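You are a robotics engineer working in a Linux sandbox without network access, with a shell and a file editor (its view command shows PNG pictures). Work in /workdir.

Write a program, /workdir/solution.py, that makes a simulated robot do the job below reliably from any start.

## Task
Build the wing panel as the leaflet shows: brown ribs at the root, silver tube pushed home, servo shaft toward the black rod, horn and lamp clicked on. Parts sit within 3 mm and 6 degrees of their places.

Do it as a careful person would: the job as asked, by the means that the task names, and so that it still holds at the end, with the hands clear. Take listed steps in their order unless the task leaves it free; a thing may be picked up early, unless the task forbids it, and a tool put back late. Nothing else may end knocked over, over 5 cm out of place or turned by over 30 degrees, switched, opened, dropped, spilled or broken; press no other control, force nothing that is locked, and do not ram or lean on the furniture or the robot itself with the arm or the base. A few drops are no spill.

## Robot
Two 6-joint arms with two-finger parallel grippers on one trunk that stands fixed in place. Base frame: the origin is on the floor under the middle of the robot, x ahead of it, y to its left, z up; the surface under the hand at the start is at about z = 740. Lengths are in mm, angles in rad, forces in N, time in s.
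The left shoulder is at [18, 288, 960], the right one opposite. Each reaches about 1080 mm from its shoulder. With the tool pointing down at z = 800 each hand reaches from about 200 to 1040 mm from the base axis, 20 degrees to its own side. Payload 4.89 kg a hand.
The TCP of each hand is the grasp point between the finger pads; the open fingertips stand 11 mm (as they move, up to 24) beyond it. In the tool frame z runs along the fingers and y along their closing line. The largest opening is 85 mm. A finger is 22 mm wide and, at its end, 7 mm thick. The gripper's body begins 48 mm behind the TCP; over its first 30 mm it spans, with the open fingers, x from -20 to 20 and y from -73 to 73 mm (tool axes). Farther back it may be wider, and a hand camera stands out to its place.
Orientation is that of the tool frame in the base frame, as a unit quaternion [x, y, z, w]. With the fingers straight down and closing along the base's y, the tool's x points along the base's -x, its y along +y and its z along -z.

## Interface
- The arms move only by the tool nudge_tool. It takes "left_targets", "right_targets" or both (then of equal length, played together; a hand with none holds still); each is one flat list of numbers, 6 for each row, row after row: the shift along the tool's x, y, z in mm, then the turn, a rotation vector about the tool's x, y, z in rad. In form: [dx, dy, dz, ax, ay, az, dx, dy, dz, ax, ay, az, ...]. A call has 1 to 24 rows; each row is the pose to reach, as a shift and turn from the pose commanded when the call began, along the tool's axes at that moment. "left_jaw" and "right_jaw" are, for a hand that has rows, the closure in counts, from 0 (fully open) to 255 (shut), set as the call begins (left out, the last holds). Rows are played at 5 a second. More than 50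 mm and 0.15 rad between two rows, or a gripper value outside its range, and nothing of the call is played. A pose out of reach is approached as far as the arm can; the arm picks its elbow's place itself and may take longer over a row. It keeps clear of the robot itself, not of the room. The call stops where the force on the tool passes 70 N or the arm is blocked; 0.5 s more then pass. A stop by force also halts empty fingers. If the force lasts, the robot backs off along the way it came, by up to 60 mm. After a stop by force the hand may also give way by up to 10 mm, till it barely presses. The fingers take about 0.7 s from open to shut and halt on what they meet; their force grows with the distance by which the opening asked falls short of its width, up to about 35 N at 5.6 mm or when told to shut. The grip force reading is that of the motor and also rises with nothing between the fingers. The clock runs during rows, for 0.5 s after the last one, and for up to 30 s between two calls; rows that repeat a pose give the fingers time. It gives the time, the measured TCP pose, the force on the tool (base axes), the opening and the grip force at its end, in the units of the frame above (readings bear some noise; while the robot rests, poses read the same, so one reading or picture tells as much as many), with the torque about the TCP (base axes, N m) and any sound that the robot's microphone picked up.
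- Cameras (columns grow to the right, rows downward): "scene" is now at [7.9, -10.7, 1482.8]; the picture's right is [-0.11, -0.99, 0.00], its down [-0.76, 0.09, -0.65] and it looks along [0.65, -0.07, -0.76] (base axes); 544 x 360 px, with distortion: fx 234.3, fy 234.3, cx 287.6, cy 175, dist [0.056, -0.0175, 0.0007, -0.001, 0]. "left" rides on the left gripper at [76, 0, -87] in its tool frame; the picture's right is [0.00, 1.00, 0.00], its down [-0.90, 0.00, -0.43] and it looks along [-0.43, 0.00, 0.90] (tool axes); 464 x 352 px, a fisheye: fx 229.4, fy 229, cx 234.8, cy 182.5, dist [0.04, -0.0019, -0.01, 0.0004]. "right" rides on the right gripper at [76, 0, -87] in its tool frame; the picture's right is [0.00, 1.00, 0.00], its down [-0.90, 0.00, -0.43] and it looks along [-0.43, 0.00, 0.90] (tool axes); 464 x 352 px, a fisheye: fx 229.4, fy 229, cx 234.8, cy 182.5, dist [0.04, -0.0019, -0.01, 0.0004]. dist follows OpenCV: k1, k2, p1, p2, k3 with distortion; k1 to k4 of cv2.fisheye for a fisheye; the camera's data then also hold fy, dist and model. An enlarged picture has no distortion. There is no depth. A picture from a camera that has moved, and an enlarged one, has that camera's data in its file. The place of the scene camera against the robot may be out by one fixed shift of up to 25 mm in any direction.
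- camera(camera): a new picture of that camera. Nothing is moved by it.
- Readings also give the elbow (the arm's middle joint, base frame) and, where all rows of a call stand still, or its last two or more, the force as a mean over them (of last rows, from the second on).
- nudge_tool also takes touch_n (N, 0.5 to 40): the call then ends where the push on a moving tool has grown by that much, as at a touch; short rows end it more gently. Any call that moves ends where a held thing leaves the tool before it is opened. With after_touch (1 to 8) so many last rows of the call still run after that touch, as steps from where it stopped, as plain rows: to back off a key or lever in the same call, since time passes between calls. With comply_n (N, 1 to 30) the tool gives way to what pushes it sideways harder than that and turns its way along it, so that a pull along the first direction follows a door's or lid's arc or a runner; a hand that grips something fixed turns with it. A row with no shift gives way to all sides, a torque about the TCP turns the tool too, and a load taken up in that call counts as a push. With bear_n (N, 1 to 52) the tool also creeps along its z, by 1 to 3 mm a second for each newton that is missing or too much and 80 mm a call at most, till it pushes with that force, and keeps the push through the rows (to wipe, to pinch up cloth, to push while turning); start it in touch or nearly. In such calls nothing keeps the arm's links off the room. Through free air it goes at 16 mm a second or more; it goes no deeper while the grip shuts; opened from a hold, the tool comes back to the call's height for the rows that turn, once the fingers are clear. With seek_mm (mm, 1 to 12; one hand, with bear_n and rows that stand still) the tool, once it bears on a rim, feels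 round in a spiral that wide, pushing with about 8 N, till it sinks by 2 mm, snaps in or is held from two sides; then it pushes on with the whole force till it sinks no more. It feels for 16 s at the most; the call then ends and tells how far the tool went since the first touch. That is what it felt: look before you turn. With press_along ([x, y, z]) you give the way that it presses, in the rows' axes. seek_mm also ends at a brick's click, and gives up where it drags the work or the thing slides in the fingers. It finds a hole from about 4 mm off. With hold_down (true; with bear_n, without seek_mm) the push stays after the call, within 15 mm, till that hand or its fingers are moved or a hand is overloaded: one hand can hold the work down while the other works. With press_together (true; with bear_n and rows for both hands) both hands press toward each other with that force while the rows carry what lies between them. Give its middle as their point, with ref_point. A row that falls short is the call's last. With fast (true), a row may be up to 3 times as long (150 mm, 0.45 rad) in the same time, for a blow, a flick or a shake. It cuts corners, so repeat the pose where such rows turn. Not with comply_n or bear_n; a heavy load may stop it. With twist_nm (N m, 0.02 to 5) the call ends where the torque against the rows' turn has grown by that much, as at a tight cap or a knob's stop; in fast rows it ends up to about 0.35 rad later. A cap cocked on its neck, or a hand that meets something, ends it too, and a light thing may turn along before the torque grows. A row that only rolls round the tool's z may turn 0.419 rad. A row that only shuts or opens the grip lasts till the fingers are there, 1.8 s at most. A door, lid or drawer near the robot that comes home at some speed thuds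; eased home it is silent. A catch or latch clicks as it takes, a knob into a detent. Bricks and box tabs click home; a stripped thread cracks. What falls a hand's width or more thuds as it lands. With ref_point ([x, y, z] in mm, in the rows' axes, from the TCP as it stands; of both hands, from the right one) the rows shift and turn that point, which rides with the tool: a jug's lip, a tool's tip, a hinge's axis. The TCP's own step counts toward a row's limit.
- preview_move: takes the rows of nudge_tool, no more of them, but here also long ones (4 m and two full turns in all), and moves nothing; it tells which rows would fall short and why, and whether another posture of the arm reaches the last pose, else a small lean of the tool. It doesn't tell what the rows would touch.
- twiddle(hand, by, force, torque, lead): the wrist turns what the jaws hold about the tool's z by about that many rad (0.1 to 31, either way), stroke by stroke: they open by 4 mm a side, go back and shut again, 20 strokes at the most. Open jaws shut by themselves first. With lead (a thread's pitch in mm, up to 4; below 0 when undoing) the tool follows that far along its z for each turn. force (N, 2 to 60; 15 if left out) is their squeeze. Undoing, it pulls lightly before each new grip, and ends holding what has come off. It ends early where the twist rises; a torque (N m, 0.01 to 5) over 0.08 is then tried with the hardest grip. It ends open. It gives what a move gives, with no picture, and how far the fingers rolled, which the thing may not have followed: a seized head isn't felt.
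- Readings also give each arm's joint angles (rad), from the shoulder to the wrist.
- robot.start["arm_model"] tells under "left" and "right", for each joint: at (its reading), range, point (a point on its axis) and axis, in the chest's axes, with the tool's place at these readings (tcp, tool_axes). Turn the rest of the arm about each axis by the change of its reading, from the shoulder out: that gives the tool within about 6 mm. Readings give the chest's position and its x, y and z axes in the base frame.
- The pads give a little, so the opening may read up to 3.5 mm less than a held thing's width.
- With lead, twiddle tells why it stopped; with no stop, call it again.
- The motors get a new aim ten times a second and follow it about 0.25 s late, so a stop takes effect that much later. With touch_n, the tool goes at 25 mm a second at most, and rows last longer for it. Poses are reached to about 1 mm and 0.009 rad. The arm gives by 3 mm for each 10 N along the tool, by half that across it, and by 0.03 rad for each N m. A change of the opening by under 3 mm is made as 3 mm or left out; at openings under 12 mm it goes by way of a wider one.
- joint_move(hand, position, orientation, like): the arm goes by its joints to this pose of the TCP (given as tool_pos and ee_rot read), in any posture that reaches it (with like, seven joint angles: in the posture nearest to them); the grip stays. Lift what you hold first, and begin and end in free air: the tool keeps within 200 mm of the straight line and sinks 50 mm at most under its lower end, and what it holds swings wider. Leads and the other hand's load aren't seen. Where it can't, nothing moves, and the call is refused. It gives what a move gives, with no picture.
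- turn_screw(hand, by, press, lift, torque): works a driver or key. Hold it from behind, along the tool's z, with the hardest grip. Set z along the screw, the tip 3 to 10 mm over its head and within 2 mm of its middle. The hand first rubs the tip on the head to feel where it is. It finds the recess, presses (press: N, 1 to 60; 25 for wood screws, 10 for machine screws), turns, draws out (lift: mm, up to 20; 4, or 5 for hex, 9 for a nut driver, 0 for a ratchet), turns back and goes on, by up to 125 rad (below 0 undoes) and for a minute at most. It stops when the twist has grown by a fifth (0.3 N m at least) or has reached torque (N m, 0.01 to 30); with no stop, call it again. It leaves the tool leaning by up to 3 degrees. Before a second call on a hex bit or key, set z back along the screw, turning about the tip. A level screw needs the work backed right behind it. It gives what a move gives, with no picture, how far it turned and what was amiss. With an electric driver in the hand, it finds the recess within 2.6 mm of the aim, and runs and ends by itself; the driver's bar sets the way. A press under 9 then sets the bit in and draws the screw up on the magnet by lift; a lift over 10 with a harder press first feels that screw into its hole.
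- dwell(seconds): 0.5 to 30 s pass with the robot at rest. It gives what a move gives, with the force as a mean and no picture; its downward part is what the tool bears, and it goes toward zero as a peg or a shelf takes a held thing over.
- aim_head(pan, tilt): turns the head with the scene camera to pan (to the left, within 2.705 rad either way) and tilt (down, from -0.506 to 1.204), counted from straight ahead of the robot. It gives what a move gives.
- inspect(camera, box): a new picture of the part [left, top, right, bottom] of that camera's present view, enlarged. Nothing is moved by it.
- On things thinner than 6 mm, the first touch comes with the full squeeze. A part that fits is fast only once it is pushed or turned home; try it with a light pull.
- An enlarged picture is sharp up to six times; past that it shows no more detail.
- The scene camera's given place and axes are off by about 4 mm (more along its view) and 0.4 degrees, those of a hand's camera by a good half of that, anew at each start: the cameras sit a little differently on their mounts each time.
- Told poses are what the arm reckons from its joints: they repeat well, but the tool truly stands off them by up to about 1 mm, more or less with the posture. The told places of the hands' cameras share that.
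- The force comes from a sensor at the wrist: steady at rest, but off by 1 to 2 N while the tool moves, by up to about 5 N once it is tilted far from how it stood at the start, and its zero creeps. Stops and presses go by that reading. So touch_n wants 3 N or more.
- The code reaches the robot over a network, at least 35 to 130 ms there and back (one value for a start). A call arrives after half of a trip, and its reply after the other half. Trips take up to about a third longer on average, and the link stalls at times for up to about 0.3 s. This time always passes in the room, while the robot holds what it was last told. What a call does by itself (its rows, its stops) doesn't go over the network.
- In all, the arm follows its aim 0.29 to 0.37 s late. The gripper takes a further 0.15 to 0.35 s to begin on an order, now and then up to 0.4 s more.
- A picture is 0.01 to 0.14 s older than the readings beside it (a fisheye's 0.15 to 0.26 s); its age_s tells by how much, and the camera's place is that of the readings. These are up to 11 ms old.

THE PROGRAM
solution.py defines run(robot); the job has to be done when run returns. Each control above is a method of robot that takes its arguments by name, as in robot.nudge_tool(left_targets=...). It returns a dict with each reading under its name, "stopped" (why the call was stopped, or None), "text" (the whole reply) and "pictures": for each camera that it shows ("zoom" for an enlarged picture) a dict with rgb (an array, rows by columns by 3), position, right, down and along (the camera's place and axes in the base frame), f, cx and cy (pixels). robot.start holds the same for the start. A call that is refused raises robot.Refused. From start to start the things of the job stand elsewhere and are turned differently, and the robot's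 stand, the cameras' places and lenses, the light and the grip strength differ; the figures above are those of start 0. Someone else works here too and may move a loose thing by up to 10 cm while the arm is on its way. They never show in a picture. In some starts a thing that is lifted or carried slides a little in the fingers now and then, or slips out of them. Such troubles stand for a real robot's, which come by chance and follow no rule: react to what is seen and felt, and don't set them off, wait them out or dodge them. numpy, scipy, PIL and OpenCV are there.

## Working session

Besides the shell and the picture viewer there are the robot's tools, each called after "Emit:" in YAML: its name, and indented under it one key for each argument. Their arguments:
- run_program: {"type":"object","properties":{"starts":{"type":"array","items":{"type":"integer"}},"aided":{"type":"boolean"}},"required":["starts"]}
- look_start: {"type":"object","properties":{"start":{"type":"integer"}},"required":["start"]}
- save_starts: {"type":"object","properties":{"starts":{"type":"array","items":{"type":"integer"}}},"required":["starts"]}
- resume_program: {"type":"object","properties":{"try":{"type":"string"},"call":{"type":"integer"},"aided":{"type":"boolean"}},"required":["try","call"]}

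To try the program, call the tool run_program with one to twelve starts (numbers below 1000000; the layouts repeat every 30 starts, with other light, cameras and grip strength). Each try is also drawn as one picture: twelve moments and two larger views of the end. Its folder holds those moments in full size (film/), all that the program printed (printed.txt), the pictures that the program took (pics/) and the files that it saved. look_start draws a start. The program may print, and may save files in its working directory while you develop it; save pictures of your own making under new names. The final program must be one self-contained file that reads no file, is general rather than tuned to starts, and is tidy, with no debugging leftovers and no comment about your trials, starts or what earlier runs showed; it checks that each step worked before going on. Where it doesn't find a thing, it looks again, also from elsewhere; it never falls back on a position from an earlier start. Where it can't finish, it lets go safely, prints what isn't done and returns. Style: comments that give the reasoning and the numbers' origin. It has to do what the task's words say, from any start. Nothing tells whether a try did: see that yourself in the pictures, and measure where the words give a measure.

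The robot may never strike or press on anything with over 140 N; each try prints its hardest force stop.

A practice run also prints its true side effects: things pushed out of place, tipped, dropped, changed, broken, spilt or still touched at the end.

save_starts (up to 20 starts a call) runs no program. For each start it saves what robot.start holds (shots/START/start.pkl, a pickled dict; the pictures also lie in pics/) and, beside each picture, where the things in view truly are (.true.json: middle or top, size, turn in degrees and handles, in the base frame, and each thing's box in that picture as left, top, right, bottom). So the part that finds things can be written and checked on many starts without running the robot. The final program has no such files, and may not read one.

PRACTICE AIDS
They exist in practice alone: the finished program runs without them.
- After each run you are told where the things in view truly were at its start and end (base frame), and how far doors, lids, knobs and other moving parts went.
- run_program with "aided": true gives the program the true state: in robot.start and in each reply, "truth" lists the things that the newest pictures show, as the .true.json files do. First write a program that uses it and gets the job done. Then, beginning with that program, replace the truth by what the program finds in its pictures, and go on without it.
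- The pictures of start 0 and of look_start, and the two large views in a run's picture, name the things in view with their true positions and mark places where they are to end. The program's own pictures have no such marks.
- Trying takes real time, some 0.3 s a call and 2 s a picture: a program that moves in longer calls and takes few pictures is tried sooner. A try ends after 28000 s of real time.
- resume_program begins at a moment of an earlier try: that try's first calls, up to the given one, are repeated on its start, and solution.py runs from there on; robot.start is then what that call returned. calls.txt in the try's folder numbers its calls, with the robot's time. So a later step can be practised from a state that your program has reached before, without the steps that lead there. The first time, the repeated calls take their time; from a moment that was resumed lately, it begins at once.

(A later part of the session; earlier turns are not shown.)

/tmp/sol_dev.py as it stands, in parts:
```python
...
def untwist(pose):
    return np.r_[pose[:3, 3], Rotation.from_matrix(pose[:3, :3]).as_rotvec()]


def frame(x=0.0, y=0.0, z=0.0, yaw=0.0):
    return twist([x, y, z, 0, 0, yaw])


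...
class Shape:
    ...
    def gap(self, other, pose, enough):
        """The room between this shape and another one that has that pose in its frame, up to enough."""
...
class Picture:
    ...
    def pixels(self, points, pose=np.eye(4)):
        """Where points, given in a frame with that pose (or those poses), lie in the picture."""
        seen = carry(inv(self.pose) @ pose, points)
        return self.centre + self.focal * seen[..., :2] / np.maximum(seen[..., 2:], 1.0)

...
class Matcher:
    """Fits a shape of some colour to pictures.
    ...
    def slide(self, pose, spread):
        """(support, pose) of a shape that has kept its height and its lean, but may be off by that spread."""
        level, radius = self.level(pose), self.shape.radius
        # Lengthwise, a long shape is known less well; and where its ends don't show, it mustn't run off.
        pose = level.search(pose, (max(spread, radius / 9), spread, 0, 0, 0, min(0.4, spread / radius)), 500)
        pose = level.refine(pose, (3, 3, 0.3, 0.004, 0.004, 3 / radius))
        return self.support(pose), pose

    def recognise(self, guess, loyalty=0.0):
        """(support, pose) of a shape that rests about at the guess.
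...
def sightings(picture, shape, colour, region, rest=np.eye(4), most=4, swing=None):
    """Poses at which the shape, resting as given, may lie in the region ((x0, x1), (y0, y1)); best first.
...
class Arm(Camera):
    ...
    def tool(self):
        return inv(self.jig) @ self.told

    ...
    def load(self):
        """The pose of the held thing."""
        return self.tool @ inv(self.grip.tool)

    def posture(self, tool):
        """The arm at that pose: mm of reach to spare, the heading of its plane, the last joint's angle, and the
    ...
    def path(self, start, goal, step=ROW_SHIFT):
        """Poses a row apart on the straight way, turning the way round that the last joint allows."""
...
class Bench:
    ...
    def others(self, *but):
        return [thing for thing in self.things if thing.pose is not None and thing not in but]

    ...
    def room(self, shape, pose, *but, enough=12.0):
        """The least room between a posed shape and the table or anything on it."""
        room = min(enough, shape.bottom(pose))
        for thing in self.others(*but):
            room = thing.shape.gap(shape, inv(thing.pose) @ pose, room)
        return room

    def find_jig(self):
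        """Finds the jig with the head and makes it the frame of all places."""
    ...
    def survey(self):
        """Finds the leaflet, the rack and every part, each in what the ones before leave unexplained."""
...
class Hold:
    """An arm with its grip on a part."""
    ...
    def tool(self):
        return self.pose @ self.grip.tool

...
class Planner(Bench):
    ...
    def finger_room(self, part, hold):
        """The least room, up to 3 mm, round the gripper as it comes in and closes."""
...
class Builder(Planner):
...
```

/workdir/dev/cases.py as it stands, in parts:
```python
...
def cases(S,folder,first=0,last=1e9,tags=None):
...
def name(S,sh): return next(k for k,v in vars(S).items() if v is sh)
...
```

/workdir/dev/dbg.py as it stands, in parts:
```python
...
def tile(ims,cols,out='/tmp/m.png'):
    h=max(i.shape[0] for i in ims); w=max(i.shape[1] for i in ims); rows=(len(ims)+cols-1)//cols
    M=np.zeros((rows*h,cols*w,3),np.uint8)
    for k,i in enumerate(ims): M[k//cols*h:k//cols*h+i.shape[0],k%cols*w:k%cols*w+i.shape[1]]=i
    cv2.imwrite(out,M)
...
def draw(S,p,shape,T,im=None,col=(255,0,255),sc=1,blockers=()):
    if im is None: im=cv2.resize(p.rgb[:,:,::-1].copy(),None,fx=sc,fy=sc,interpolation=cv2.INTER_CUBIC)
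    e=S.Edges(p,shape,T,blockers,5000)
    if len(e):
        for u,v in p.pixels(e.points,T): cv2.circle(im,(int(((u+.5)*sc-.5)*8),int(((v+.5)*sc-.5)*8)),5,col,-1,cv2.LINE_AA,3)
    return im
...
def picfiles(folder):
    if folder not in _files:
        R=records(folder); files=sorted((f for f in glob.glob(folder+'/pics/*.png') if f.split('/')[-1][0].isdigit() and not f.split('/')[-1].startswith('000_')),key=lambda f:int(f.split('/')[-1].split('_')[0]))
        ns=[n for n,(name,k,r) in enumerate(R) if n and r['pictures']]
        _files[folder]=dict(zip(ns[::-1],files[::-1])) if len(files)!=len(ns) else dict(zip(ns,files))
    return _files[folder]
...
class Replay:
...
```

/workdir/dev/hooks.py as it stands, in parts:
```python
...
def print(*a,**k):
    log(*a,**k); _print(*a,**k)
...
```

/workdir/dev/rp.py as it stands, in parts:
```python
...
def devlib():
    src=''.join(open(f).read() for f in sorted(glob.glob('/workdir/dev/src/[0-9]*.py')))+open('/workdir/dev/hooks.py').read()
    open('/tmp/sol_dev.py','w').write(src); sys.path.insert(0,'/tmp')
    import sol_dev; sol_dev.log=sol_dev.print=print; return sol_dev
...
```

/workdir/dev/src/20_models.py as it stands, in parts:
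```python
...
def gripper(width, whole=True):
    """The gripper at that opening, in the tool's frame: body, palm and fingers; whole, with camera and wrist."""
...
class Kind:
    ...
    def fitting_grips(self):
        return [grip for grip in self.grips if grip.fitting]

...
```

Emit:
run_program:
  starts: [8,5,12,17]
  aided: true

```text
start 8: the program ran to its end; ended at 702 s after 492 calls; force stops 0; side effects: none; picture: runs/022_start8/film.png
truly, at the start (base frame, mm): spruce spar middle [480.0, 103.0, 757.0], turned -93.0 degrees; spruce spar middle [514.0, 101.0, 757.0], turned -93.0 degrees; spruce spar middle [548.0, 99.0, 757.0], turned -93.0 degrees; plywood rib middle [753.0, -272.0, 759.0], turned -86.0 degrees; plywood rib middle [748.0, -182.0, 759.0], turned -86.0 degrees; plywood rib middle [757.0, -332.0, 759.0], turned -86.0 degrees; balsa rib middle [746.0, -152.0, 759.0], turned -86.0 degrees; balsa rib middle [751.0, -242.0, 759.0], turned -86.0 degrees; balsa rib middle [755.0, -302.0, 759.0], turned -86.0 degrees; balsa rib middle [750.0, -212.0, 759.0], turned -86.0 degrees; white wing tip middle [539.0, -228.0, 757.0], turned 74.0 degrees; carbon rod middle [693.0, 494.0, 757.0], turned 11.0 degrees; aluminium joiner tube middle [700.0, 459.0, 758.0], turned 11.0 degrees; trailing edge strip middle [685.0, 537.0, 756.0], turned 11.0 degrees; servo mount middle [483.0, 350.0, 747.0], turned 103.0 degrees; aileron servo middle [556.0, 312.0, 757.0], turned 65.0 degrees
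truly, at the end (base frame, mm): spruce spar middle [728.0, 101.0, 787.0], turned -90.0 degrees; spruce spar middle [668.0, 101.0, 795.0], turned -90.0 degrees; spruce spar middle [668.0, 101.0, 773.0], turned -90.0 degrees; plywood rib middle [693.0, 220.0, 784.0], turned -90.0 degrees; plywood rib middle [693.0, 265.0, 784.0], turned -90.0 degrees; plywood rib middle [693.0, 175.0, 784.0], turned -90.0 degrees; balsa rib middle [693.0, 130.0, 784.0], turned -90.0 degrees; balsa rib middle [693.0, 15.0, 784.0], turned -90.0 degrees; balsa rib middle [693.0, -25.0, 784.0], turned -90.0 degrees; balsa rib middle [693.0, 85.0, 784.0], turned -90.0 degrees; white wing tip middle [693.0, -72.0, 787.0], turned -90.0 degrees; carbon rod middle [623.0, 104.0, 788.0], turned -90.0 degrees; aluminium joiner tube middle [709.0, 395.0, 744.0], turned 0.0 degrees; trailing edge strip middle [791.0, 108.0, 772.0], turned -90.0 degrees; servo mount middle [483.0, 350.0, 747.0], turned 103.0 degrees; aileron servo middle [556.0, 312.0, 757.0], turned 65.0 degrees
silver tube: the fingers cannot get at the silver tube
silver tube: the fingers cannot get at the silver tube
silver tube: the fingers cannot get at the silver tube
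silver tube: the fingers cannot get at the silver tube
silver tube: the fingers cannot get at the silver tube
silver tube: the fingers cannot get at the silver tube
silver tube: the fingers cannot get at the silver tube
silver tube: the fingers cannot get at the silver tube
silver tube: the fingers cannot get at the silver tube
the silver tube could not be fitted
Not done: silver tube, servo mount, servo, lamp, horn.

start 5: the program ran to its end; ended at 817 s after 552 calls; force stops 0; side effects: none; picture: runs/022_start5/film.png
truly, at the start (base frame, mm): spruce spar middle [487.0, 120.0, 757.0], turned -90.0 degrees; spruce spar middle [521.0, 120.0, 757.0], turned -90.0 degrees; spruce spar middle [555.0, 119.0, 757.0], turned -90.0 degrees; plywood rib middle [740.0, -319.0, 759.0], turned -66.0 degrees; plywood rib middle [703.0, -237.0, 759.0], turned -66.0 degrees; plywood rib middle [765.0, -373.0, 759.0], turned -66.0 degrees; balsa rib middle [691.0, -209.0, 759.0], turned -66.0 degrees; balsa rib middle [728.0, -291.0, 759.0], turned -66.0 degrees; balsa rib middle [753.0, -346.0, 759.0], turned -66.0 degrees; balsa rib middle [716.0, -264.0, 759.0], turned -66.0 degrees; white wing tip middle [539.0, -311.0, 757.0], turned 5.0 degrees; carbon rod middle [753.0, 447.0, 757.0], turned 4.0 degrees; aluminium joiner tube middle [756.0, 411.0, 758.0], turned 4.0 degrees; trailing edge strip middle [751.0, 490.0, 756.0], turned 4.0 degrees; servo mount middle [840.0, 352.0, 747.0], turned -113.0 degrees; aileron servo middle [556.0, 358.0, 757.0], turned 26.0 degrees
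truly, at the end (base frame, mm): spruce spar middle [729.0, 101.0, 787.0], turned -90.0 degrees; spruce spar middle [669.0, 101.0, 795.0], turned -90.0 degrees; spruce spar middle [668.0, 101.0, 773.0], turned 90.0 degrees; plywood rib middle [694.0, 220.0, 784.0], turned -90.0 degrees; plywood rib middle [694.0, 265.0, 784.0], turned -90.0 degrees; plywood rib middle [694.0, 175.0, 784.0], turned -90.0 degrees; balsa rib middle [694.0, 130.0, 784.0], turned -90.0 degrees; balsa rib middle [693.0, 15.0, 784.0], turned -90.0 degrees; balsa rib middle [694.0, -25.0, 784.0], turned -90.0 degrees; balsa rib middle [694.0, 85.0, 784.0], turned -90.0 degrees; white wing tip middle [693.0, -72.0, 787.0], turned -90.0 degrees; carbon rod middle [623.0, 101.0, 788.0], turned -90.0 degrees; aluminium joiner tube middle [588.0, 454.0, 744.0], turned 45.0 degrees; trailing edge strip middle [791.0, 108.0, 772.0], turned -90.0 degrees; servo mount middle [840.0, 352.0, 747.0], turned -113.0 degrees; aileron servo middle [556.0, 358.0, 757.0], turned 26.0 degrees
silver tube: the fingers cannot get at the silver tube
silver tube: the fingers cannot get at the silver tube
silver tube: the fingers cannot get at the silver tube
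silver tube: the fingers cannot get at the silver tube
silver tube: the fingers cannot get at the silver tube
silver tube: the fingers cannot get at the silver tube
silver tube: the fingers cannot get at the silver tube
silver tube: the fingers cannot get at the silver tube
the silver tube could not be fitted
Not done: silver tube, servo mount, servo, lamp, horn.

start 12: the program ran to its end; ended at 917 s after 638 calls; force stops 0; side effects: none; picture: runs/022_start12/film.png
truly, at the start (base frame, mm): spruce spar middle [580.0, 79.0, 757.0], turned -87.0 degrees; spruce spar middle [614.0, 81.0, 757.0], turned -87.0 degrees; spruce spar middle [647.0, 83.0, 757.0], turned -87.0 degrees; plywood rib middle [854.0, -291.0, 759.0], turned -86.0 degrees; plywood rib middle [847.0, -201.0, 759.0], turned -86.0 degrees; plywood rib middle [858.0, -351.0, 759.0], turned -86.0 degrees; balsa rib middle [844.0, -172.0, 759.0], turned -86.0 degrees; balsa rib middle [851.0, -261.0, 759.0], turned -86.0 degrees; balsa rib middle [856.0, -321.0, 759.0], turned -86.0 degrees; balsa rib middle [849.0, -231.0, 759.0], turned -86.0 degrees; white wing tip middle [679.0, -232.0, 757.0], turned -10.0 degrees; carbon rod middle [811.0, 450.0, 757.0], turned 10.0 degrees; aluminium joiner tube middle [818.0, 415.0, 758.0], turned 10.0 degrees; trailing edge strip middle [803.0, 493.0, 756.0], turned 10.0 degrees; servo mount middle [726.0, 573.0, 747.0], turned -87.0 degrees; aileron servo middle [605.0, 350.0, 757.0], turned -68.0 degrees
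truly, at the end (base frame, mm): spruce spar middle [828.0, 101.0, 787.0], turned -90.0 degrees; spruce spar middle [769.0, 102.0, 795.0], turned -90.0 degrees; spruce spar middle [768.0, 101.0, 773.0], turned -90.0 degrees; plywood rib middle [794.0, 220.0, 784.0], turned -90.0 degrees; plywood rib middle [794.0, 265.0, 784.0], turned -90.0 degrees; plywood rib middle [794.0, 175.0, 784.0], turned -90.0 degrees; balsa rib middle [794.0, 130.0, 784.0], turned -90.0 degrees; balsa rib middle [793.0, 15.0, 784.0], turned -90.0 degrees; balsa rib middle [793.0, -25.0, 784.0], turned -90.0 degrees; balsa rib middle [794.0, 85.0, 784.0], turned -90.0 degrees; white wing tip middle [794.0, -72.0, 787.0], turned -90.0 degrees; carbon rod middle [723.0, 101.0, 788.0], turned -90.0 degrees; aluminium joiner tube middle [958.0, 426.0, 744.0], turned 45.0 degrees; trailing edge strip middle [891.0, 109.0, 772.0], turned -90.0 degrees; servo mount middle [726.0, 573.0, 747.0], turned -87.0 degrees; aileron servo middle [605.0, 350.0, 757.0], turned -68.0 degrees
lower spar: the spar slipped out of the fingers
rib 5: the balsa rib slipped out of the fingers
silver tube: the fingers cannot get at the silver tube
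silver tube: the fingers cannot get at the silver tube
silver tube: the fingers cannot get at the silver tube
silver tube: the fingers cannot get at the silver tube
silver tube: the fingers cannot get at the silver tube
silver tube: the fingers cannot get at the silver tube
silver tube: the fingers cannot get at the silver tube
silver tube: the fingers cannot get at the silver tube
the silver tube could not be fitted
Not done: silver tube, servo mount, servo, lamp, horn.

start 17: the program ran to its end; ended at 1239 s after 938 calls; force stops 0; side effects: none; picture: runs/022_start17/film.png
truly, at the start (base frame, mm): spruce spar middle [540.0, 177.0, 757.0], turned -87.0 degrees; spruce spar middle [574.0, 179.0, 757.0], turned -87.0 degrees; spruce spar middle [608.0, 181.0, 757.0], turned -87.0 degrees; plywood rib middle [783.0, -219.0, 759.0], turned -88.0 degrees; plywood rib middle [780.0, -129.0, 759.0], turned -88.0 degrees; plywood rib middle [785.0, -279.0, 759.0], turned -88.0 degrees; balsa rib middle [779.0, -99.0, 759.0], turned -88.0 degrees; balsa rib middle [782.0, -189.0, 759.0], turned -88.0 degrees; balsa rib middle [784.0, -249.0, 759.0], turned -88.0 degrees; balsa rib middle [781.0, -159.0, 759.0], turned -88.0 degrees; white wing tip middle [578.0, -181.0, 757.0], turned 41.0 degrees; carbon rod middle [790.0, 575.0, 757.0], turned -13.0 degrees; aluminium joiner tube middle [782.0, 540.0, 758.0], turned -13.0 degrees; trailing edge strip middle [800.0, 617.0, 756.0], turned -13.0 degrees; servo mount middle [846.0, 415.0, 747.0], turned 5.0 degrees; aileron servo middle [694.0, 400.0, 757.0], turned -4.0 degrees
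truly, at the end (base frame, mm): spruce spar middle [778.0, 153.0, 787.0], turned -90.0 degrees; spruce spar middle [718.0, 154.0, 795.0], turned -90.0 degrees; spruce spar middle [718.0, 151.0, 773.0], turned 90.0 degrees; plywood rib middle [743.0, 270.0, 784.0], turned -90.0 degrees; plywood rib middle [743.0, 315.0, 784.0], turned -90.0 degrees; plywood rib middle [743.0, 225.0, 784.0], turned -90.0 degrees; balsa rib middle [743.0, 180.0, 784.0], turned -90.0 degrees; balsa rib middle [743.0, 65.0, 784.0], turned -90.0 degrees; balsa rib middle [743.0, 25.0, 784.0], turned -90.0 degrees; balsa rib middle [743.0, 135.0, 784.0], turned -90.0 degrees; white wing tip middle [743.0, -22.0, 787.0], turned -90.0 degrees; carbon rod middle [672.0, 152.0, 788.0], turned -90.0 degrees; aluminium joiner tube middle [740.0, 275.0, 783.0], turned -90.0 degrees; trailing edge strip middle [841.0, 158.0, 772.0], turned -90.0 degrees; servo mount middle [748.0, 100.0, 793.0], turned -90.0 degrees; aileron servo middle [748.0, 99.0, 797.0], turned 0.0 degrees
horn: the horn was not found
horn: the fingers did not close on the horn
horn: the fingers did not close on the horn
horn: the fingers did not close on the horn
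horn: the fingers did not close on the horn
horn: the fingers did not close on the horn
horn: the fingers did not close on the horn
horn: the fingers did not close on the horn
horn: the fingers did not close on the horn
horn: the fingers did not close on the horn
the horn could not be fitted
Not done: horn.
```

```bash
cd /workdir; for s in 8 5 12; do echo "--- $s"; sed -n '/== silver tube/,$p' runs/022_start$s/log.txt | grep -v "near\|ways\|fits" | cut -c1-200 | head -12; done; echo --- 17;  sed -n '/== silver tube/,$p' runs/022_start17/log.txt | grep -v "near\|ways" | cut -c1-200 | head -60; head -c 900 runs/022_start17/log.txt
```

```text
--- 8
== silver tube call 399 t 483.8
   sight [ 3.27  0.2  -0.01 -0.    0.03  0.01] 0.62
   sight [-3.14  1.38  0.04  0.   -0.03  0.12] 0.68
   grasp left [0. 0. 4.] dir [ 0.  0. -1.] w 8.0 lean 0.0 roll -0.07 cost 0.5 call 416
   closed 7.7 miss [ 0.22 -0.25 -0.73  0.09  0.1  -0.  ] force [0.6, 0.6, -0.4]
   lay down [ 40. 130.   0.   0.   0.   0.] call 420
   spots [(0.3, array([ 23., 126.])), (2.9, array([343., 100.])), (2.9, array([113., -92.])), (3.5, array([361., -12.])), (3.8, array([  11., -130.])), (4.1, array([ 295., -229.]))]
   discover [ 23. 126.  15.] 0.82 (array([ 40.74, 130.3 ,   4.05]), array([ 1.,  0., -0.]), array([0.  , 0.13, 0.99])) call 445
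   sight [-0.23 -0.56 -0.04 -0.   -0.03  0.05] 0.77
silver tube: the fingers cannot get at the silver tube
   sight [-0.01  0.43  0.08 -0.   -0.02  0.05] 0.77
silver tube: the fingers cannot get at the silver tube
--- 5
== silver tube call 438 t 582.6
   sight [ 0.59 -0.65  0.03  0.   -0.02  0.34] 0.77
   grasp left [0. 0. 4.] dir [ 0.  0. -1.] w 8.0 lean 0.0 roll -0.11 cost 0.5 call 445
   closed 7.6 miss [ 0.26 -0.29 -0.16  0.22  0.15  0.  ] force [0.4, 0.4, -0.4]
   lay down [-80.   160.     0.07   0.     0.   -45.  ] call 449
   spots [(0.1, array([-90., 157.])), (3.2, array([267., -93.])), (3.3, array([114., -90.])), (3.9, array([ -23., -151.])), (4.8, array([ 123., -363.])), (5.0, array([ 115., -267.]))]
   discover [-90. 157.  15.] 0.86 (array([-80.12, 159.62,   4.11]), array([-0.71,  0.71,  0.  ]), array([-0.09, -0.09,  0.99])) call 474
   sight [-0.18  0.45  0.09 -0.    0.04 -0.11] 0.71
   grasp left [30.  0.  4.] dir [ 0.  0. -1.] w 8.0 lean 0.07 roll -1.12 cost 5.3 call 481
   closed 7.6 miss [-0.37  0.21 -1.49 -0.17  0.1   0.01] force [0.5, 0.4, -0.3]
   lay down [ -80.    190.      0.     -0.     -0.   -135.01] call 485
   spots [(0.3, array([-95., 177.])), (2.9, array([  62., -187.])), (3.4, array([267., -91.])), (3.5, array([114., -92.])), (3.8, array([ -43., -143.])), (5.0, array([ 123., -363.]))]
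--- 12
== silver tube call 523 t 643.1
   sight [ 1.68  1.32  0.08 -0.   -0.05 -0.05] 0.76
   grasp left [0. 0. 4.] dir [ 0.  0. -1.] w 8.0 lean 0.0 roll 0.01 cost 0.5 call 530
   closed 7.6 miss [-0.25 -0.28  0.03  0.02  0.24  0.05] force [0.0, 0.3, 0.9]
   lay down [190.    40.     0.28   0.     0.    90.01] call 534
   spots [(0.2, array([178.,  36.])), (1.3, array([ 261., -131.])), (1.6, array([  55., -121.])), (1.8, array([109.,  29.])), (3.3, array([ -59., -163.])), (3.4, array([113., -63.]))]
   discover [178.  36.  15.] 0.88 (array([190.97,  39.77,   4.02]), array([-0., -1.,  0.]), array([0.13, 0.  , 0.99])) call 559
   sight [ 0.12  0.13  0.04 -0.   -0.01  0.06] 0.85
silver tube: the fingers cannot get at the silver tube
   sight [-0.05 -0.09  0.01 -0.    0.   -0.  ] 0.85
silver tube: the fingers cannot get at the silver tube
   sight [-0.01  0.07  0.03 -0.    0.   -0.  ] 0.86
--- 17
== silver tube call 444 t 554.1
   sight [-1.71  0.69 -0.03  0.    0.04 -0.3 ] 0.67
   grasp left [85.  0.  4.] dir [-0.72  0.   -0.7 ] w 8.0 lean 0.8 roll 2.42 cost 4.2 call 453
   closed 7.5 miss [ 0.24  0.31 -0.23  0.17 -0.15 -0.23] force [-0.8, 0.8, -1.0]
   held [ 0.1  -0.2   0.01  0.   -0.04 -0.05] 0.6 jig [718.06 315.46 738.82] call 464
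   held [ 0.08 -0.04 -0.06  0.   -0.07 -0.11] 0.55 jig [718.27 315.63 738.73] call 467
   feel [ 0.33 -0.25] [-2.35  0.15  0.19  0.21 -0.18 -0.24] [-0.6, 0.6, -1.9] stopped in row 19 (left hand): the force on the tool changed by as much as was asked; the commanded pose now lies on the r
   placed [-0.02  0.05 -0.1  -0.    0.02 -0.23] 0.49
== servo mount call 483 t 640.6
   sight [ 0.58  0.66 -0.07 -0.02  0.05  0.11] 0.61
   grasp left [0. 0. 9.] dir [ 0.  0. -1.] w 23.2 lean 0.0 roll 1.49 cost 0.3 call 490
   closed 23.5 miss [ 0.03 -0.09 -0.72  0.07  0.04  0.13] force [0.1, -0.7, 0.8]
   held [-0.17  0.69 -0.09  0.02  0.1  -0.18] 0.4 jig [718.7  315.65 739.56] call 500
   spars [ 0.28 -0.    0.   -0.   -0.    0.  ]
   feel [0. 0.] [-0.02 -0.07  0.32  0.04 -0.    0.16] [0.3, -0.1, 0.8] stopped in row 14 (left hand): the force on the tool changed by as much as was asked; the commanded pose now lies on the row's li
   placed [-0.11 -0.25  0.06 -0.01 -0.24  0.07] 0.52
== servo call 507 t 668.7
   sight [-0.74 -1.01 -0.03 -0.09  0.03 -8.08] 0.47
   grasp left [-3.  0. 25.] dir [ 0.  0. -1.] w 13.3 lean 0.0 roll -0.26 cost 0.0 call 514
   closed 13.3 miss [-0.2   0.32  0.45 -0.11  0.06  0.03] force [0.6, -0.8, 0.7]
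   held [ 0.1   0.68  0.01 -0.02  0.04 -0.06] 0.52 jig [718.88 315.78 739.64] call 524
   base [-0.09 -0.04  0.   -0.01  0.08  0.  ]
   feel [0. 0.] [ 0.39 -0.27  0.61 -0.21 -0.05 -0.23] [0.3, -0.6, 1.8] stopped in row 18 (left hand): the force on the tool changed by as much as was asked; the commanded pose now lies on the row's li
   placed [ 0.37 -0.2   0.03  0.    0.18 -0.29] 0.57
== lamp call 531 t 696.9
   sight [-1.   -0.62 -0.02 -0.    0.01 -4.13] 0.63
   grasp right [0. 0. 5.] dir [ 0.  0. -1.] w 13.0 lean 0.0 roll 0.14 cost 1.0 call 540
   closed 12.9 miss [ 0.12  0.13  0.02  0.11 -0.03 -0.16] force [0.7, 0.0, 0.8]
   held [ 0.21 -0.4  -0.06  0.    0.02 -0.  ] 0.47 jig [717.99 316.26 740.95] call 550
   base [ 0.16 -0.46 -0.01  0.11 -0.    0.1 ]
   feel [0. 0.] [-0.21  0.03  0.48  0.17 -0.21 -0.07] [0.5, -0.1, 1.4] stopped in row 10 (right hand): the force on the tool changed by as much as was asked; the commanded pose now lies on the row's l
   press 12 [0.6  0.24 0.38] [0.5, -0.1, 2.2] 
   press 18 [ 0.7   0.24 -0.82] [0.4, 0.0, 2.0] heard: snap
== horn call 557 t 733.7
   sight [ 13.14 -13.76  -0.     0.     0.    -9.01] 0.01
   spots [(2.4, array([ 120., -365.])), (3.8, array([-203.,  122.])), (4.6, array([122.,  30.])), (4.7, array([ -63., -192.])), (5.5, array([ 252., -263.])), (5.7, array([ 353., -385.]))]
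     fits [(0.61, 0.37), (0.61, 0.36), (0.59, 0.35), (0.57, 0.32), (0.51, 0.31)] cover 0.6 odd 0.06
   discover [ 120. -365.   15.] 0.37 (array([ 130.02, -366.56,   14.3 ]), array([ 0.99, -0.13,  0.01]), array([-0.03, -0.34, -0.94])) call 577
   sight [ 0.06  0.17  0.06 -0.03 -0.74  2.03] 0.26
     fits [(0.55, 0.33), (0.52, 0.32), (0.52, 0.32), (0.49, 0.31), (0.49, 0.28)] cover 0.95 odd 0.26
   discover [-203.  122.   15.] 0.33 (array([-247.39,   89.52,   73.74]), array([-0.71,  0.44,  0.55]), array([0.63, 0.04, 0.78])) call 591
   sight [ 20.47 -12.81  -9.54  -1.96  -1.07  -2.78] 0.13
     fits [(0.58, 0.39), (0.53, 0.28), (0.51, 0.34), (0.47, 0.38), (0.46, 0.37)] cover 0.53 odd 0.07
   discover [122.  30.  15.] 0.39 (array([129.33,  29.12,  14.23]), array([0.99, 0.12, 0.05]), array([ 0.  ,  0.34, -0.94])) call 605
   sight [ 0.19  0.02  0.    0.04 -0.29 -0.81] 0.29
     fits [(0.22, 0.15), (0.17, 0.16), (0.16, 0.16), (0.12, 0.15), (0.11, 0.25)] cover 0.43 odd 0.14
   discover [-183. -438.    0.] 0.15 (array([-236.03, -406.08,   18.78]), array([-0.27,  0.43,  0.86]), array([0.96, 0.03, 0.28])) call 619
     fits [(0.17, 0.13), (0.17, 0.11), (0.17, 0.12), (0.02, 0.16), (0.02, 0.15)] cover 0.61 odd 0.26
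   discover [-200. -490.    0.] 0.13 (array([-267.54, -456.82,   26.11]), array([-0.51,  0.06,  0.86]), array([ 0.86, -0.04,  0.51])) call 627
   discover [-200. -270.    0.] 0 None call 637
   discover [  15. -490.    0.] 0 None call 647
     fits [(0.65, 0.31), (0.54, 0.28), (0.52, 0.33), (0.5, 0.29), (0.48, 0.26)] cover 0.7 odd 0.01
   discover [  15. -270.    0.] 0.31 (array([ -60.71, -255.34,   14.78]), array([-0.12,  0.99,  0.  ]), array([-0.2 , -0.02, -0.98])) call 657
   sight [10.35  7.22 -1.5  -0.01  2.22 10.68] 0.16
     fits [(0.16, 0.11), (0.15, 0.09), (0.15, 0.11), (0.13, 0.1), (0.13, 0.11)] cover 0.63 odd 0.26
   discover [-200. -710.    0.] 0.11 (array([-248.83, -664.68,   21.85]), array([ 0.12, -0.98, -0.17]), array([0.84, 0.01, 0.54])) call 671
   discover [  15. -710.    0.] 0 None call 679
   discover [-200.  -50.    0.] 0 None call 689
   discover [ 230. -490.    0.] 0 None call 699
     fits [(0.6, 0.35), (0.54, 0.34), (0.54, 0.32), (0.54, 0.31), (0.5, 0.3)] cover 0.53 odd 0.01
     near 0.56 [ 1.83 -0.21  1.6  -0.   -0.   -0.02] far 0.56 [ 1.89 -0.2   1.57 -0.   -0.   -0.02]
     ways [0.57, 0.39]
     ways [0.12, 0.13]
     ways [0.16, 0.18]
     ways [0.75, 0.49]
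     ways [0.34, 0.21]
     ways [0.46, 0.31]
- [0. 0. 0.]; - [ 217. -190.  -14.]; - [  65. -505.    2.]; balsa rib [  62. -415.    2.]; brown rib [  63. -445.    2.]; balsa rib [  64. -475.    2.]; balsa rib [  65. -505.    2.]; brown rib [  66. -535.    2.]; balsa rib [  67. -565.    2.]; brown rib [  68. -595.    2.]; spar [-110. -135.  -87.]; spar [-145. -136.  -87.]; spar [-179. -138.  -87.]; - [-143. -137.  -87.]; trailing edge [ 82. 303. -13.]; black rod [ 72. 260. -13.]; silver tube [ 64. 226. -13.]; - [ 70. 265. -13.]; wing tip [-145. -496.  -45.]; servo mount [128. 100.  95.]; lamp [-178. -336. -141.]; horn [-190. -432.  -40.]; servo [-24.  86.   4.]; == lower spar call 38 t 62.6
     ways
```

```bash
cd /workdir; python - <<'E'
import cv2,glob,sys
sys.path.insert(0,'dev')
from dbg import *
fs=sorted(glob.glob('runs/022_start17/film/*')); print(fs)
a=cv2.imread('shots/17/pics/000_scene.png'); f=picfiles('runs/022_start17')
print([n for n in f if 555<n<575])
ims=[cv2.resize(a,None,fx=1.3,fy=1.3),cv2.resize(cv2.imread(fs[-1]),(707,468))]
tile(ims,2)
E
```

```text
['runs/022_start17/film/00_0s.png', 'runs/022_start17/film/01_42s.png', 'runs/022_start17/film/02_92s.png', 'runs/022_start17/film/03_131s.png', 'runs/022_start17/film/04_190s.png', 'runs/022_start17/film/05_296s.png', 'runs/022_start17/film/06_412s.png', 'runs/022_start17/film/07_633s.png', 'runs/022_start17/film/08_743s.png', 'runs/022_start17/film/09_875s.png', 'runs/022_start17/film/10_1079s.png', 'runs/022_start17/film/11_1239s.png']
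[561, 564, 565, 566, 567, 568, 569, 573]
```

View /tmp/m.png

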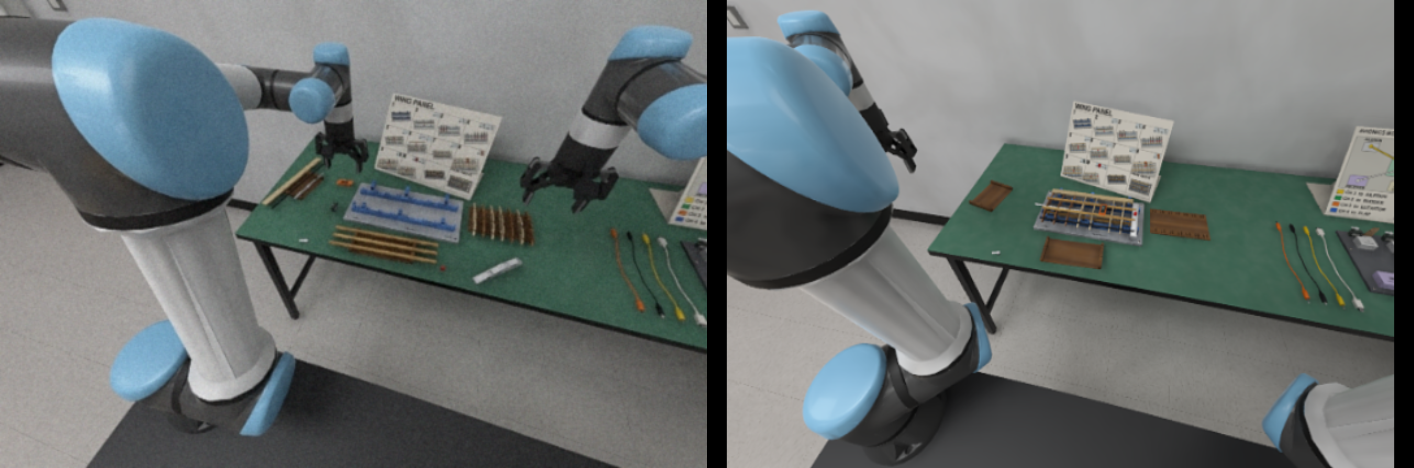

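```bash
cd /workdir; cat > /tmp/t5.py <<'E'
import sys,time; sys.path.insert(0,'/workdir/dev')
from cases import *
S=devlib(); ims=[]
for tag,pictures,items,extra in cases(S,'runs/022_start17',591,591,['discover']):
    for p in pictures[1:]: ims.append(draw(S,p,*items[0][:2],None,(255,0,255),1,items[0][2]))
    print([p.call for p in pictures])
# survey
r=Replay('runs/022_start17',38); S.SHOW[0]=lambda *a:None; S.log=lambda *a,**k:None
b=S.Builder(r); b.find_jig(); b.survey(); p=b.overview
im=None
for t in b.others(): im=draw(S,p,t.shape,t.pose,im,(255,0,255),1,[])
print(im.shape)
for c in ((-190,-440,0),(-203,122,0)):
    u,v=p.pixels([c])[0].astype(int); ims.append(cv2.resize(im[max(0,v-110):v+110,max(0,u-110):u+110],(464,464)))
tile(ims,4)
print([(S.untwist(g)[:2].round(),round(S.Matcher([p],S.HORN,'white',[]).recognise(g)[0],2)) for g in S.sightings(p,S.HORN,'white',S.WORK_AREA,most=4)])
u,v=p.pixels([(-203,122,5)])[0].astype(int); print(p.open[v,u])
E
python /tmp/t5.py
```

```text
[569, 587, 591]
(610, 1458, 3)
[(array([-193.,  120.]), 0.55), (array([ -80., -556.]), 0.38), (array([-197.,  136.]), 0.55), (array([-199.,  121.]), 0.55)]
1.0
```

View /tmp/m.png

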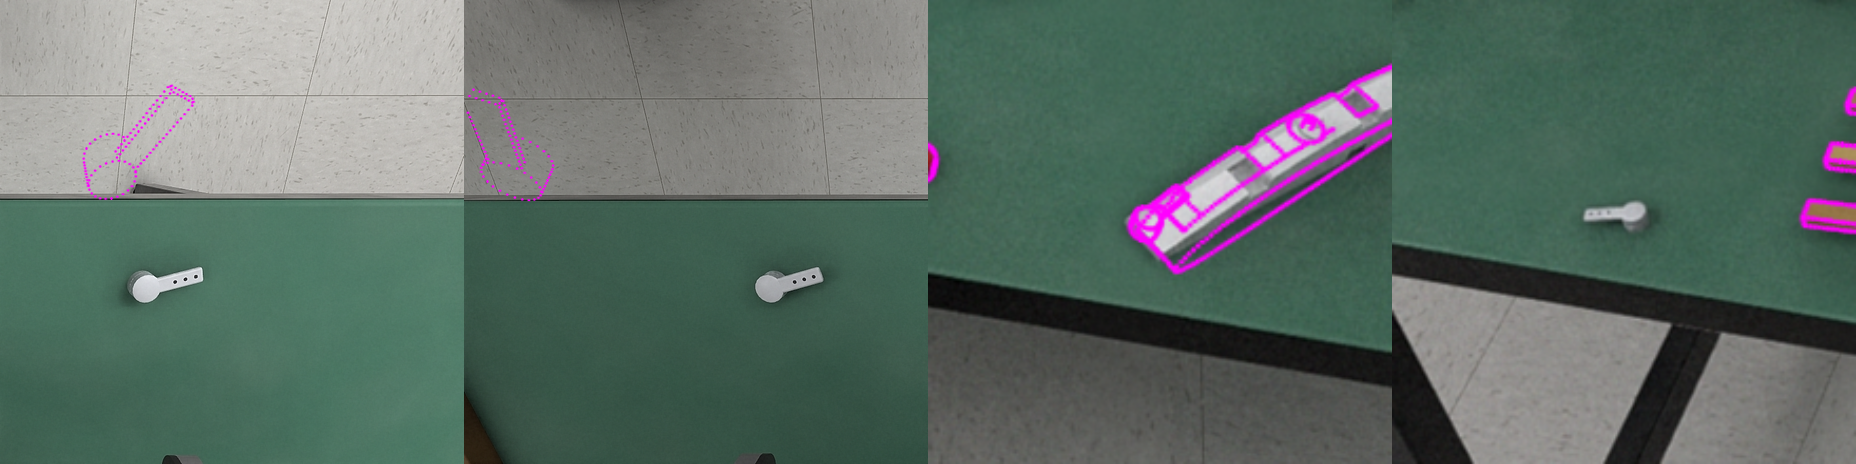

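```bash
cd /workdir; sed -n '/== black rod/,/== silver/p' runs/022_start8/log.txt | cut -c1-170; sed -n '/== wing tip/,/== trailing/p' runs/022_start17/log.txt | cut -c1-170 | grep -v "near 0\.[0-9]* .* -0\. .*far"; cat > /tmp/t6.py <<'E'
import sys,time; sys.path.insert(0,'/workdir/dev')
from cases import *
S=devlib()
for folder,call in (('runs/022_start8',399),('runs/022_start5',438),('runs/022_start12',523)):
    b=load(S,folder,call)
    tube=[t for t in b.things if t.kind is S.SILVER_TUBE][0]
    tube.pose=[c for c in cases(S,folder,call,call+12,['sight'])][0][2][0][1]
    seen=set()
    for lk in tube.kind.likenesses:
        g=tube.kind.fitting_grips[6]; tool=tube.pose@lk@g.tool; po=b.left.posture(tool)
        if po.spare>0 and tool[0,2]>0:
            h=S.Hold(b.left,g,tube.pose@lk)
            print(folder[-7:],'roll',round(po.roll,2),'forearm',po.forearm.round(),round(b.room(S.FOREARM_END,S.frame(*po.forearm)),1),'room',round(b.finger_room(tube,h),1),[(name(S,t.shape),round(t.shape.gap(S.gripper(18),S.inv(t.pose)@tool,5),1)) for t in b.others(tube) if t.shape.gap(S.gripper(18),S.inv(t.pose)@tool,5)<5])
E
python /tmp/t6.py
```

```text
== black rod call 365 t 445.1
     ways [0.42, 0.4]
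   sight [ 4.7   0.85 -0.02  0.   -0.01  0.26] 0.4
   grasp left [ 6.5 -0.   3. ] dir [ 0.  0. -1.] w 6.0 lean 0.0 roll -0.13 cost 0.0 call 376
   closed 5.6 miss [0.16 0.16 0.04 0.22 0.07 0.23] force [1.0, -0.2, 0.0]
     near 0.43 [-0.2   0.05  0.12 -0.    0.    0.03] far 0.43 [-0.21  0.05  0.11 -0.    0.    0.04]
     near 0.41 [ 0.08 -0.18  0.2   0.    0.    0.01] far 0.41 [ 0.11 -0.16  0.23  0.    0.   -0.  ]
     near 0.53 [ 0.15 -0.04  0.03 -0.   -0.08 -0.15] far 0.55 [ 3.03 -0.04  0.08 -0.   -0.19 -0.06]
   held [ 0.15 -0.04  0.03 -0.   -0.08 -0.15] 0.53 jig [668.45 265.63 738.68] call 389
     near 0.43 [-0.25 -0.24 -0.1  -0.    0.   -0.03] far 0.43 [-0.27 -0.22 -0.09 -0.    0.   -0.02]
     near 0.42 [-0.16 -0.01  0.21  0.    0.    0.01] far 0.42 [-0.21 -0.    0.29  0.    0.   -0.01]
     near 0.47 [ 0.06 -0.08  0.03 -0.    0.01  0.03] far 0.5 [ 2.58 -0.03  0.09 -0.    0.12 -0.05]
   held [ 0.06 -0.08  0.03 -0.    0.01  0.03] 0.47 jig [668.2  265.39 738.58] call 392
   feel [0. 0.] [-0.21  0.29 -2.01  0.07  0.16 -0.12] [-1.5, 0.0, 2.8] None
     near 0.44 [ 0.33  0.03  0.1  -0.    0.    0.04] far 0.44 [ 0.33  0.03  0.12 -0.    0.    0.04]
     near 0.44 [-0.29 -0.08  0.19 -0.    0.    0.01] far 0.44 [-0.27 -0.06  0.23 -0.    0.   -0.  ]
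     near 0.55 [ 0.1  -0.65  0.01  0.   -0.02  0.01] far 0.59 [ 2.29 -0.82 -0.2   0.2  -0.02  0.03]
   placed [ 0.1  -0.65  0.01  0.   -0.02  0.01] 0.55
== silver tube call 399 t 483.8
== wing tip call 289 t 379.5
     ways [0.41, 0.51]
   sight [  3.89   3.06  -0.05  -0.55   0.18 175.99] 0.51
   grasp right [ 0.  0. 17.] dir [ 0.  0. -1.] w 22.0 lean 0.0 roll 2.09 cost 0.2 call 297
   closed 22.1 miss [-0.18 -0.24 -0.15  0.01 -0.03 -0.06] force [0.2, 0.2, 0.7]
     near 0.49 [ 0.84  0.24  0.36 -0.18  0.17 -0.14] far 0.5 [ 0.93  0.22  1.37 -0.16 -0.35 -0.15]
   held [ 0.84  0.24  0.36 -0.18  0.17 -0.14] 0.49 jig [717.88 316.24 741.06] call 307
   feel [0. 0.] [ 0.4   0.08 -0.5  -0.24  0.09 -0.08] [0.4, 0.2, 1.4] stopped in row 12 (right hand): the force on the tool changed by as much as was asked; the commanded
     near 0.55 [ 0.47  0.53 -0.02 -0.12 -0.08  0.15] far 0.55 [ 0.35  0.2  -0.98 -0.93  0.56  0.11]
   placed [ 0.47  0.53 -0.02 -0.12 -0.08  0.15] 0.55
== front top spar call 314 t 413.6
     ways [0.69, 0.71]
   sight [ 0.32  0.21 -0.01 -0.   -0.01  0.08] 0.64
   grasp left [6.5 0.  3. ] dir [ 0.  0. -1.] w 10.0 lean 0.0 roll -1.34 cost 0.1 call 327
   closed 9.9 miss [ 0.15 -0.37 -0.58  0.14  0.18 -0.02] force [0.6, -0.2, 0.6]
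     near 0.69 [ 0.4  -0.46  0.22 -0.02 -0.05 -0.15] far 0.69 [ 0.49 -0.29  0.47 -0.02  0.03 -0.25]
   held [ 0.4  -0.46  0.22 -0.02 -0.05 -0.15] 0.69 jig [718.75 315.65 739.15] call 338
     near 0.72 [ 0.22  0.24 -0.01 -0.03 -0.06  0.1 ] far 0.72 [ 0.25  0.22 -0.03 -0.03 -0.08  0.12]
   held [ 0.22  0.24 -0.01 -0.03 -0.06  0.1 ] 0.72 jig [718.53 315.8  739.12] call 341
   feel [0. 0.] [-0.34 -0.55 -0.19 -0.    0.    0.22] [1.0, -0.4, 1.1] stopped in row 10 (left hand): the force on the tool changed by as much as was asked; the commanded
     near 0.72 [-0.39 -0.45  0.03 -0.01  0.04  0.07] far 0.72 [-0.85 -0.52  0.06 -0.49  0.    0.1 ]
   placed [-0.39 -0.45  0.03 -0.01  0.04  0.07] 0.72
== rear top spar call 348 t 452.4
     ways [0.7, 0.72]
   sight [ 0.25  0.07 -0.01 -0.   -0.02  0.05] 0.66
   grasp left [6.5 0.  3. ] dir [ 0.  0. -1.] w 10.0 lean 0.0 roll -1.32 cost 0.1 call 359
   closed 9.9 miss [ 0.15 -0.38 -0.    0.06  0.12 -0.18] force [0.8, -0.5, 1.1]
     near 0.67 [-0.11 -0.28  0.39 -0.03 -0.17 -0.04] far 0.68 [-0.12 -0.06  0.79 -0.02 -0.1  -0.15]
   held [-0.11 -0.28  0.39 -0.03 -0.17 -0.04] 0.67 jig [718.64 315.69 739.4 ] call 370
     near 0.64 [ 0.23 -0.09  0.12 -0.02  0.01 -0.02] far 0.65 [ 0.32  0.    0.25 -0.02  0.06 -0.08]
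   held [ 0.23 -0.09  0.12 -0.02  0.01 -0.02] 0.64 jig [718.68 316.   739.77] call 373
   feel [0. 0.] [-0.2  -0.07  0.27 -0.01 -0.1  -0.1 ] [0.6, -0.7, 1.1] stopped in row 10 (left hand): the force on the tool changed by as much as was asked; the commanded
     near 0.69 [-0.13  0.03  0.07 -0.02 -0.01 -0.06] far 0.69 [-0.17  0.18  0.28  0.02  0.07 -0.14]
   placed [-0.13  0.03  0.07 -0.02 -0.01 -0.06] 0.69
== trailing edge call 380 t 485.0
_start8 roll 3.05 forearm [-298.  119.  129.] 12.0 room -2.5 [('LONG_TRAY', -2.5)]
_start8 roll 2.98 forearm [-292.   91.  124.] 12.0 room -3.4 [('LONG_TRAY', -3.4)]
_start8 roll 3.12 forearm [-304.  147.  127.] 12.0 room -3.1 [('LONG_TRAY', -3.1)]
_start8 roll 2.89 forearm [-285.   63.  112.] 12.0 room -3.3 [('LONG_TRAY', -3.3)]
_start8 roll -3.1 forearm [-310.  174.  118.] 12.0 room -3.6 [('LONG_TRAY', -3.6)]
_start5 roll 3.02 forearm [-252.  110.  129.] 12.0 room -0.9 [('LONG_TRAY', -0.9)]
_start5 roll 2.93 forearm [-249.   80.  123.] 12.0 room -1.2 [('LONG_TRAY', -1.2)]
_start5 roll 3.09 forearm [-254.  139.  127.] 12.0 room -2.3 [('LONG_TRAY', -2.3)]
_start5 roll 2.84 forearm [-245.   51.  111.] 12.0 room -2.8 [('LONG_TRAY', -2.8)]
_start5 roll -3.11 forearm [-257.  167.  118.] 12.0 room -3.4 [('LONG_TRAY', -3.4)]
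start12 roll -3.13 forearm [-286.   91.  128.] 12.0 room -1.5 [('LONG_TRAY', -1.5)]
start12 roll 3.06 forearm [-280.   61.  125.] 12.0 room -3.4 [('LONG_TRAY', -3.4)]
start12 roll -3.04 forearm [-291.  121.  124.] 12.0 room -2.0 [('LONG_TRAY', -2.0)]
start12 roll 2.97 forearm [-274.   31.  114.] 12.0 room -3.3 [('LONG_TRAY', -3.3)]
start12 roll -2.94 forearm [-296.  151.  113.] 12.0 room -3.6 [('LONG_TRAY', -3.6)]
```

```bash
cd /workdir; cat > /tmp/t7.py <<'E'
import sys,time; sys.path.insert(0,'/workdir/dev')
from cases import *
S=devlib(); ims=[]; S.log=lambda *a,**k:None
for folder,call in (('runs/022_start8',399),('runs/022_start5',438),('runs/022_start12',523),('runs/022_start17',444)):
    b=load(S,folder,call); tray=[t for t in b.things if t.shape is S.LONG_TRAY][0]
    for tag,pictures,items,extra in cases(S,folder,call,call+12,['sight']):
        p=pictures[-1]; T=items[0][1]
        s,P=S.Matcher(pictures,tray.shape,'brown',[(S.TUBE,T,0.3)]).slide(tray.pose,5)
        print(folder[-7:],'tray moved',S.untwist(S.inv(tray.pose)@P)*S.DEG,round(s,2),'tube in tray',S.untwist(S.inv(P)@T)[:3], 'tube',T[:3,3]+b.left.jig[:3,3])
        im=draw(S,p,S.TUBE,T,None,(255,0,255),0.9,[]); ims.append(draw(S,p,tray.shape,P,im,(0,255,255),0.9,[]))
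for tag,pictures,items,extra in cases(S,'runs/022_start8',365,376,['sight']):
    for p in pictures: ims.append(draw(S,p,S.ROD,items[0][1],None,(255,0,255),0.9,[]))
    print(items[0][1][:3,3]+b.left.jig[:3,3])
tile(ims,4)
E
python /tmp/t7.py
```

```text
_start8 tray moved [ 1.44  0.32  0.03 -0.08 -0.03 -0.08] 0.19 tube in tray [  6.18 -37.17  13.85] tube [703.54 460.47 752.66]
_start5 tray moved [ 3.23 -0.46 -0.23 -0.09 -0.05  1.25] 0.35 tube in tray [  1.06 -37.23  14.15] tube [755.73 409.97 752.47]
start12 tray moved [ 4.81  1.32 -0.19 -0.02  0.02 -0.01] 0.5 tube in tray [  1.44 -37.32  14.22] tube [819.08 416.99 751.91]
start17 tray moved [ 1.5  -1.54 -0.27 -0.08 -0.01 -0.59] 0.29 tube in tray [  0.44 -36.99  14.18] tube [781.53 542.23 753.42]
[745.01 545.82 753.45]
```

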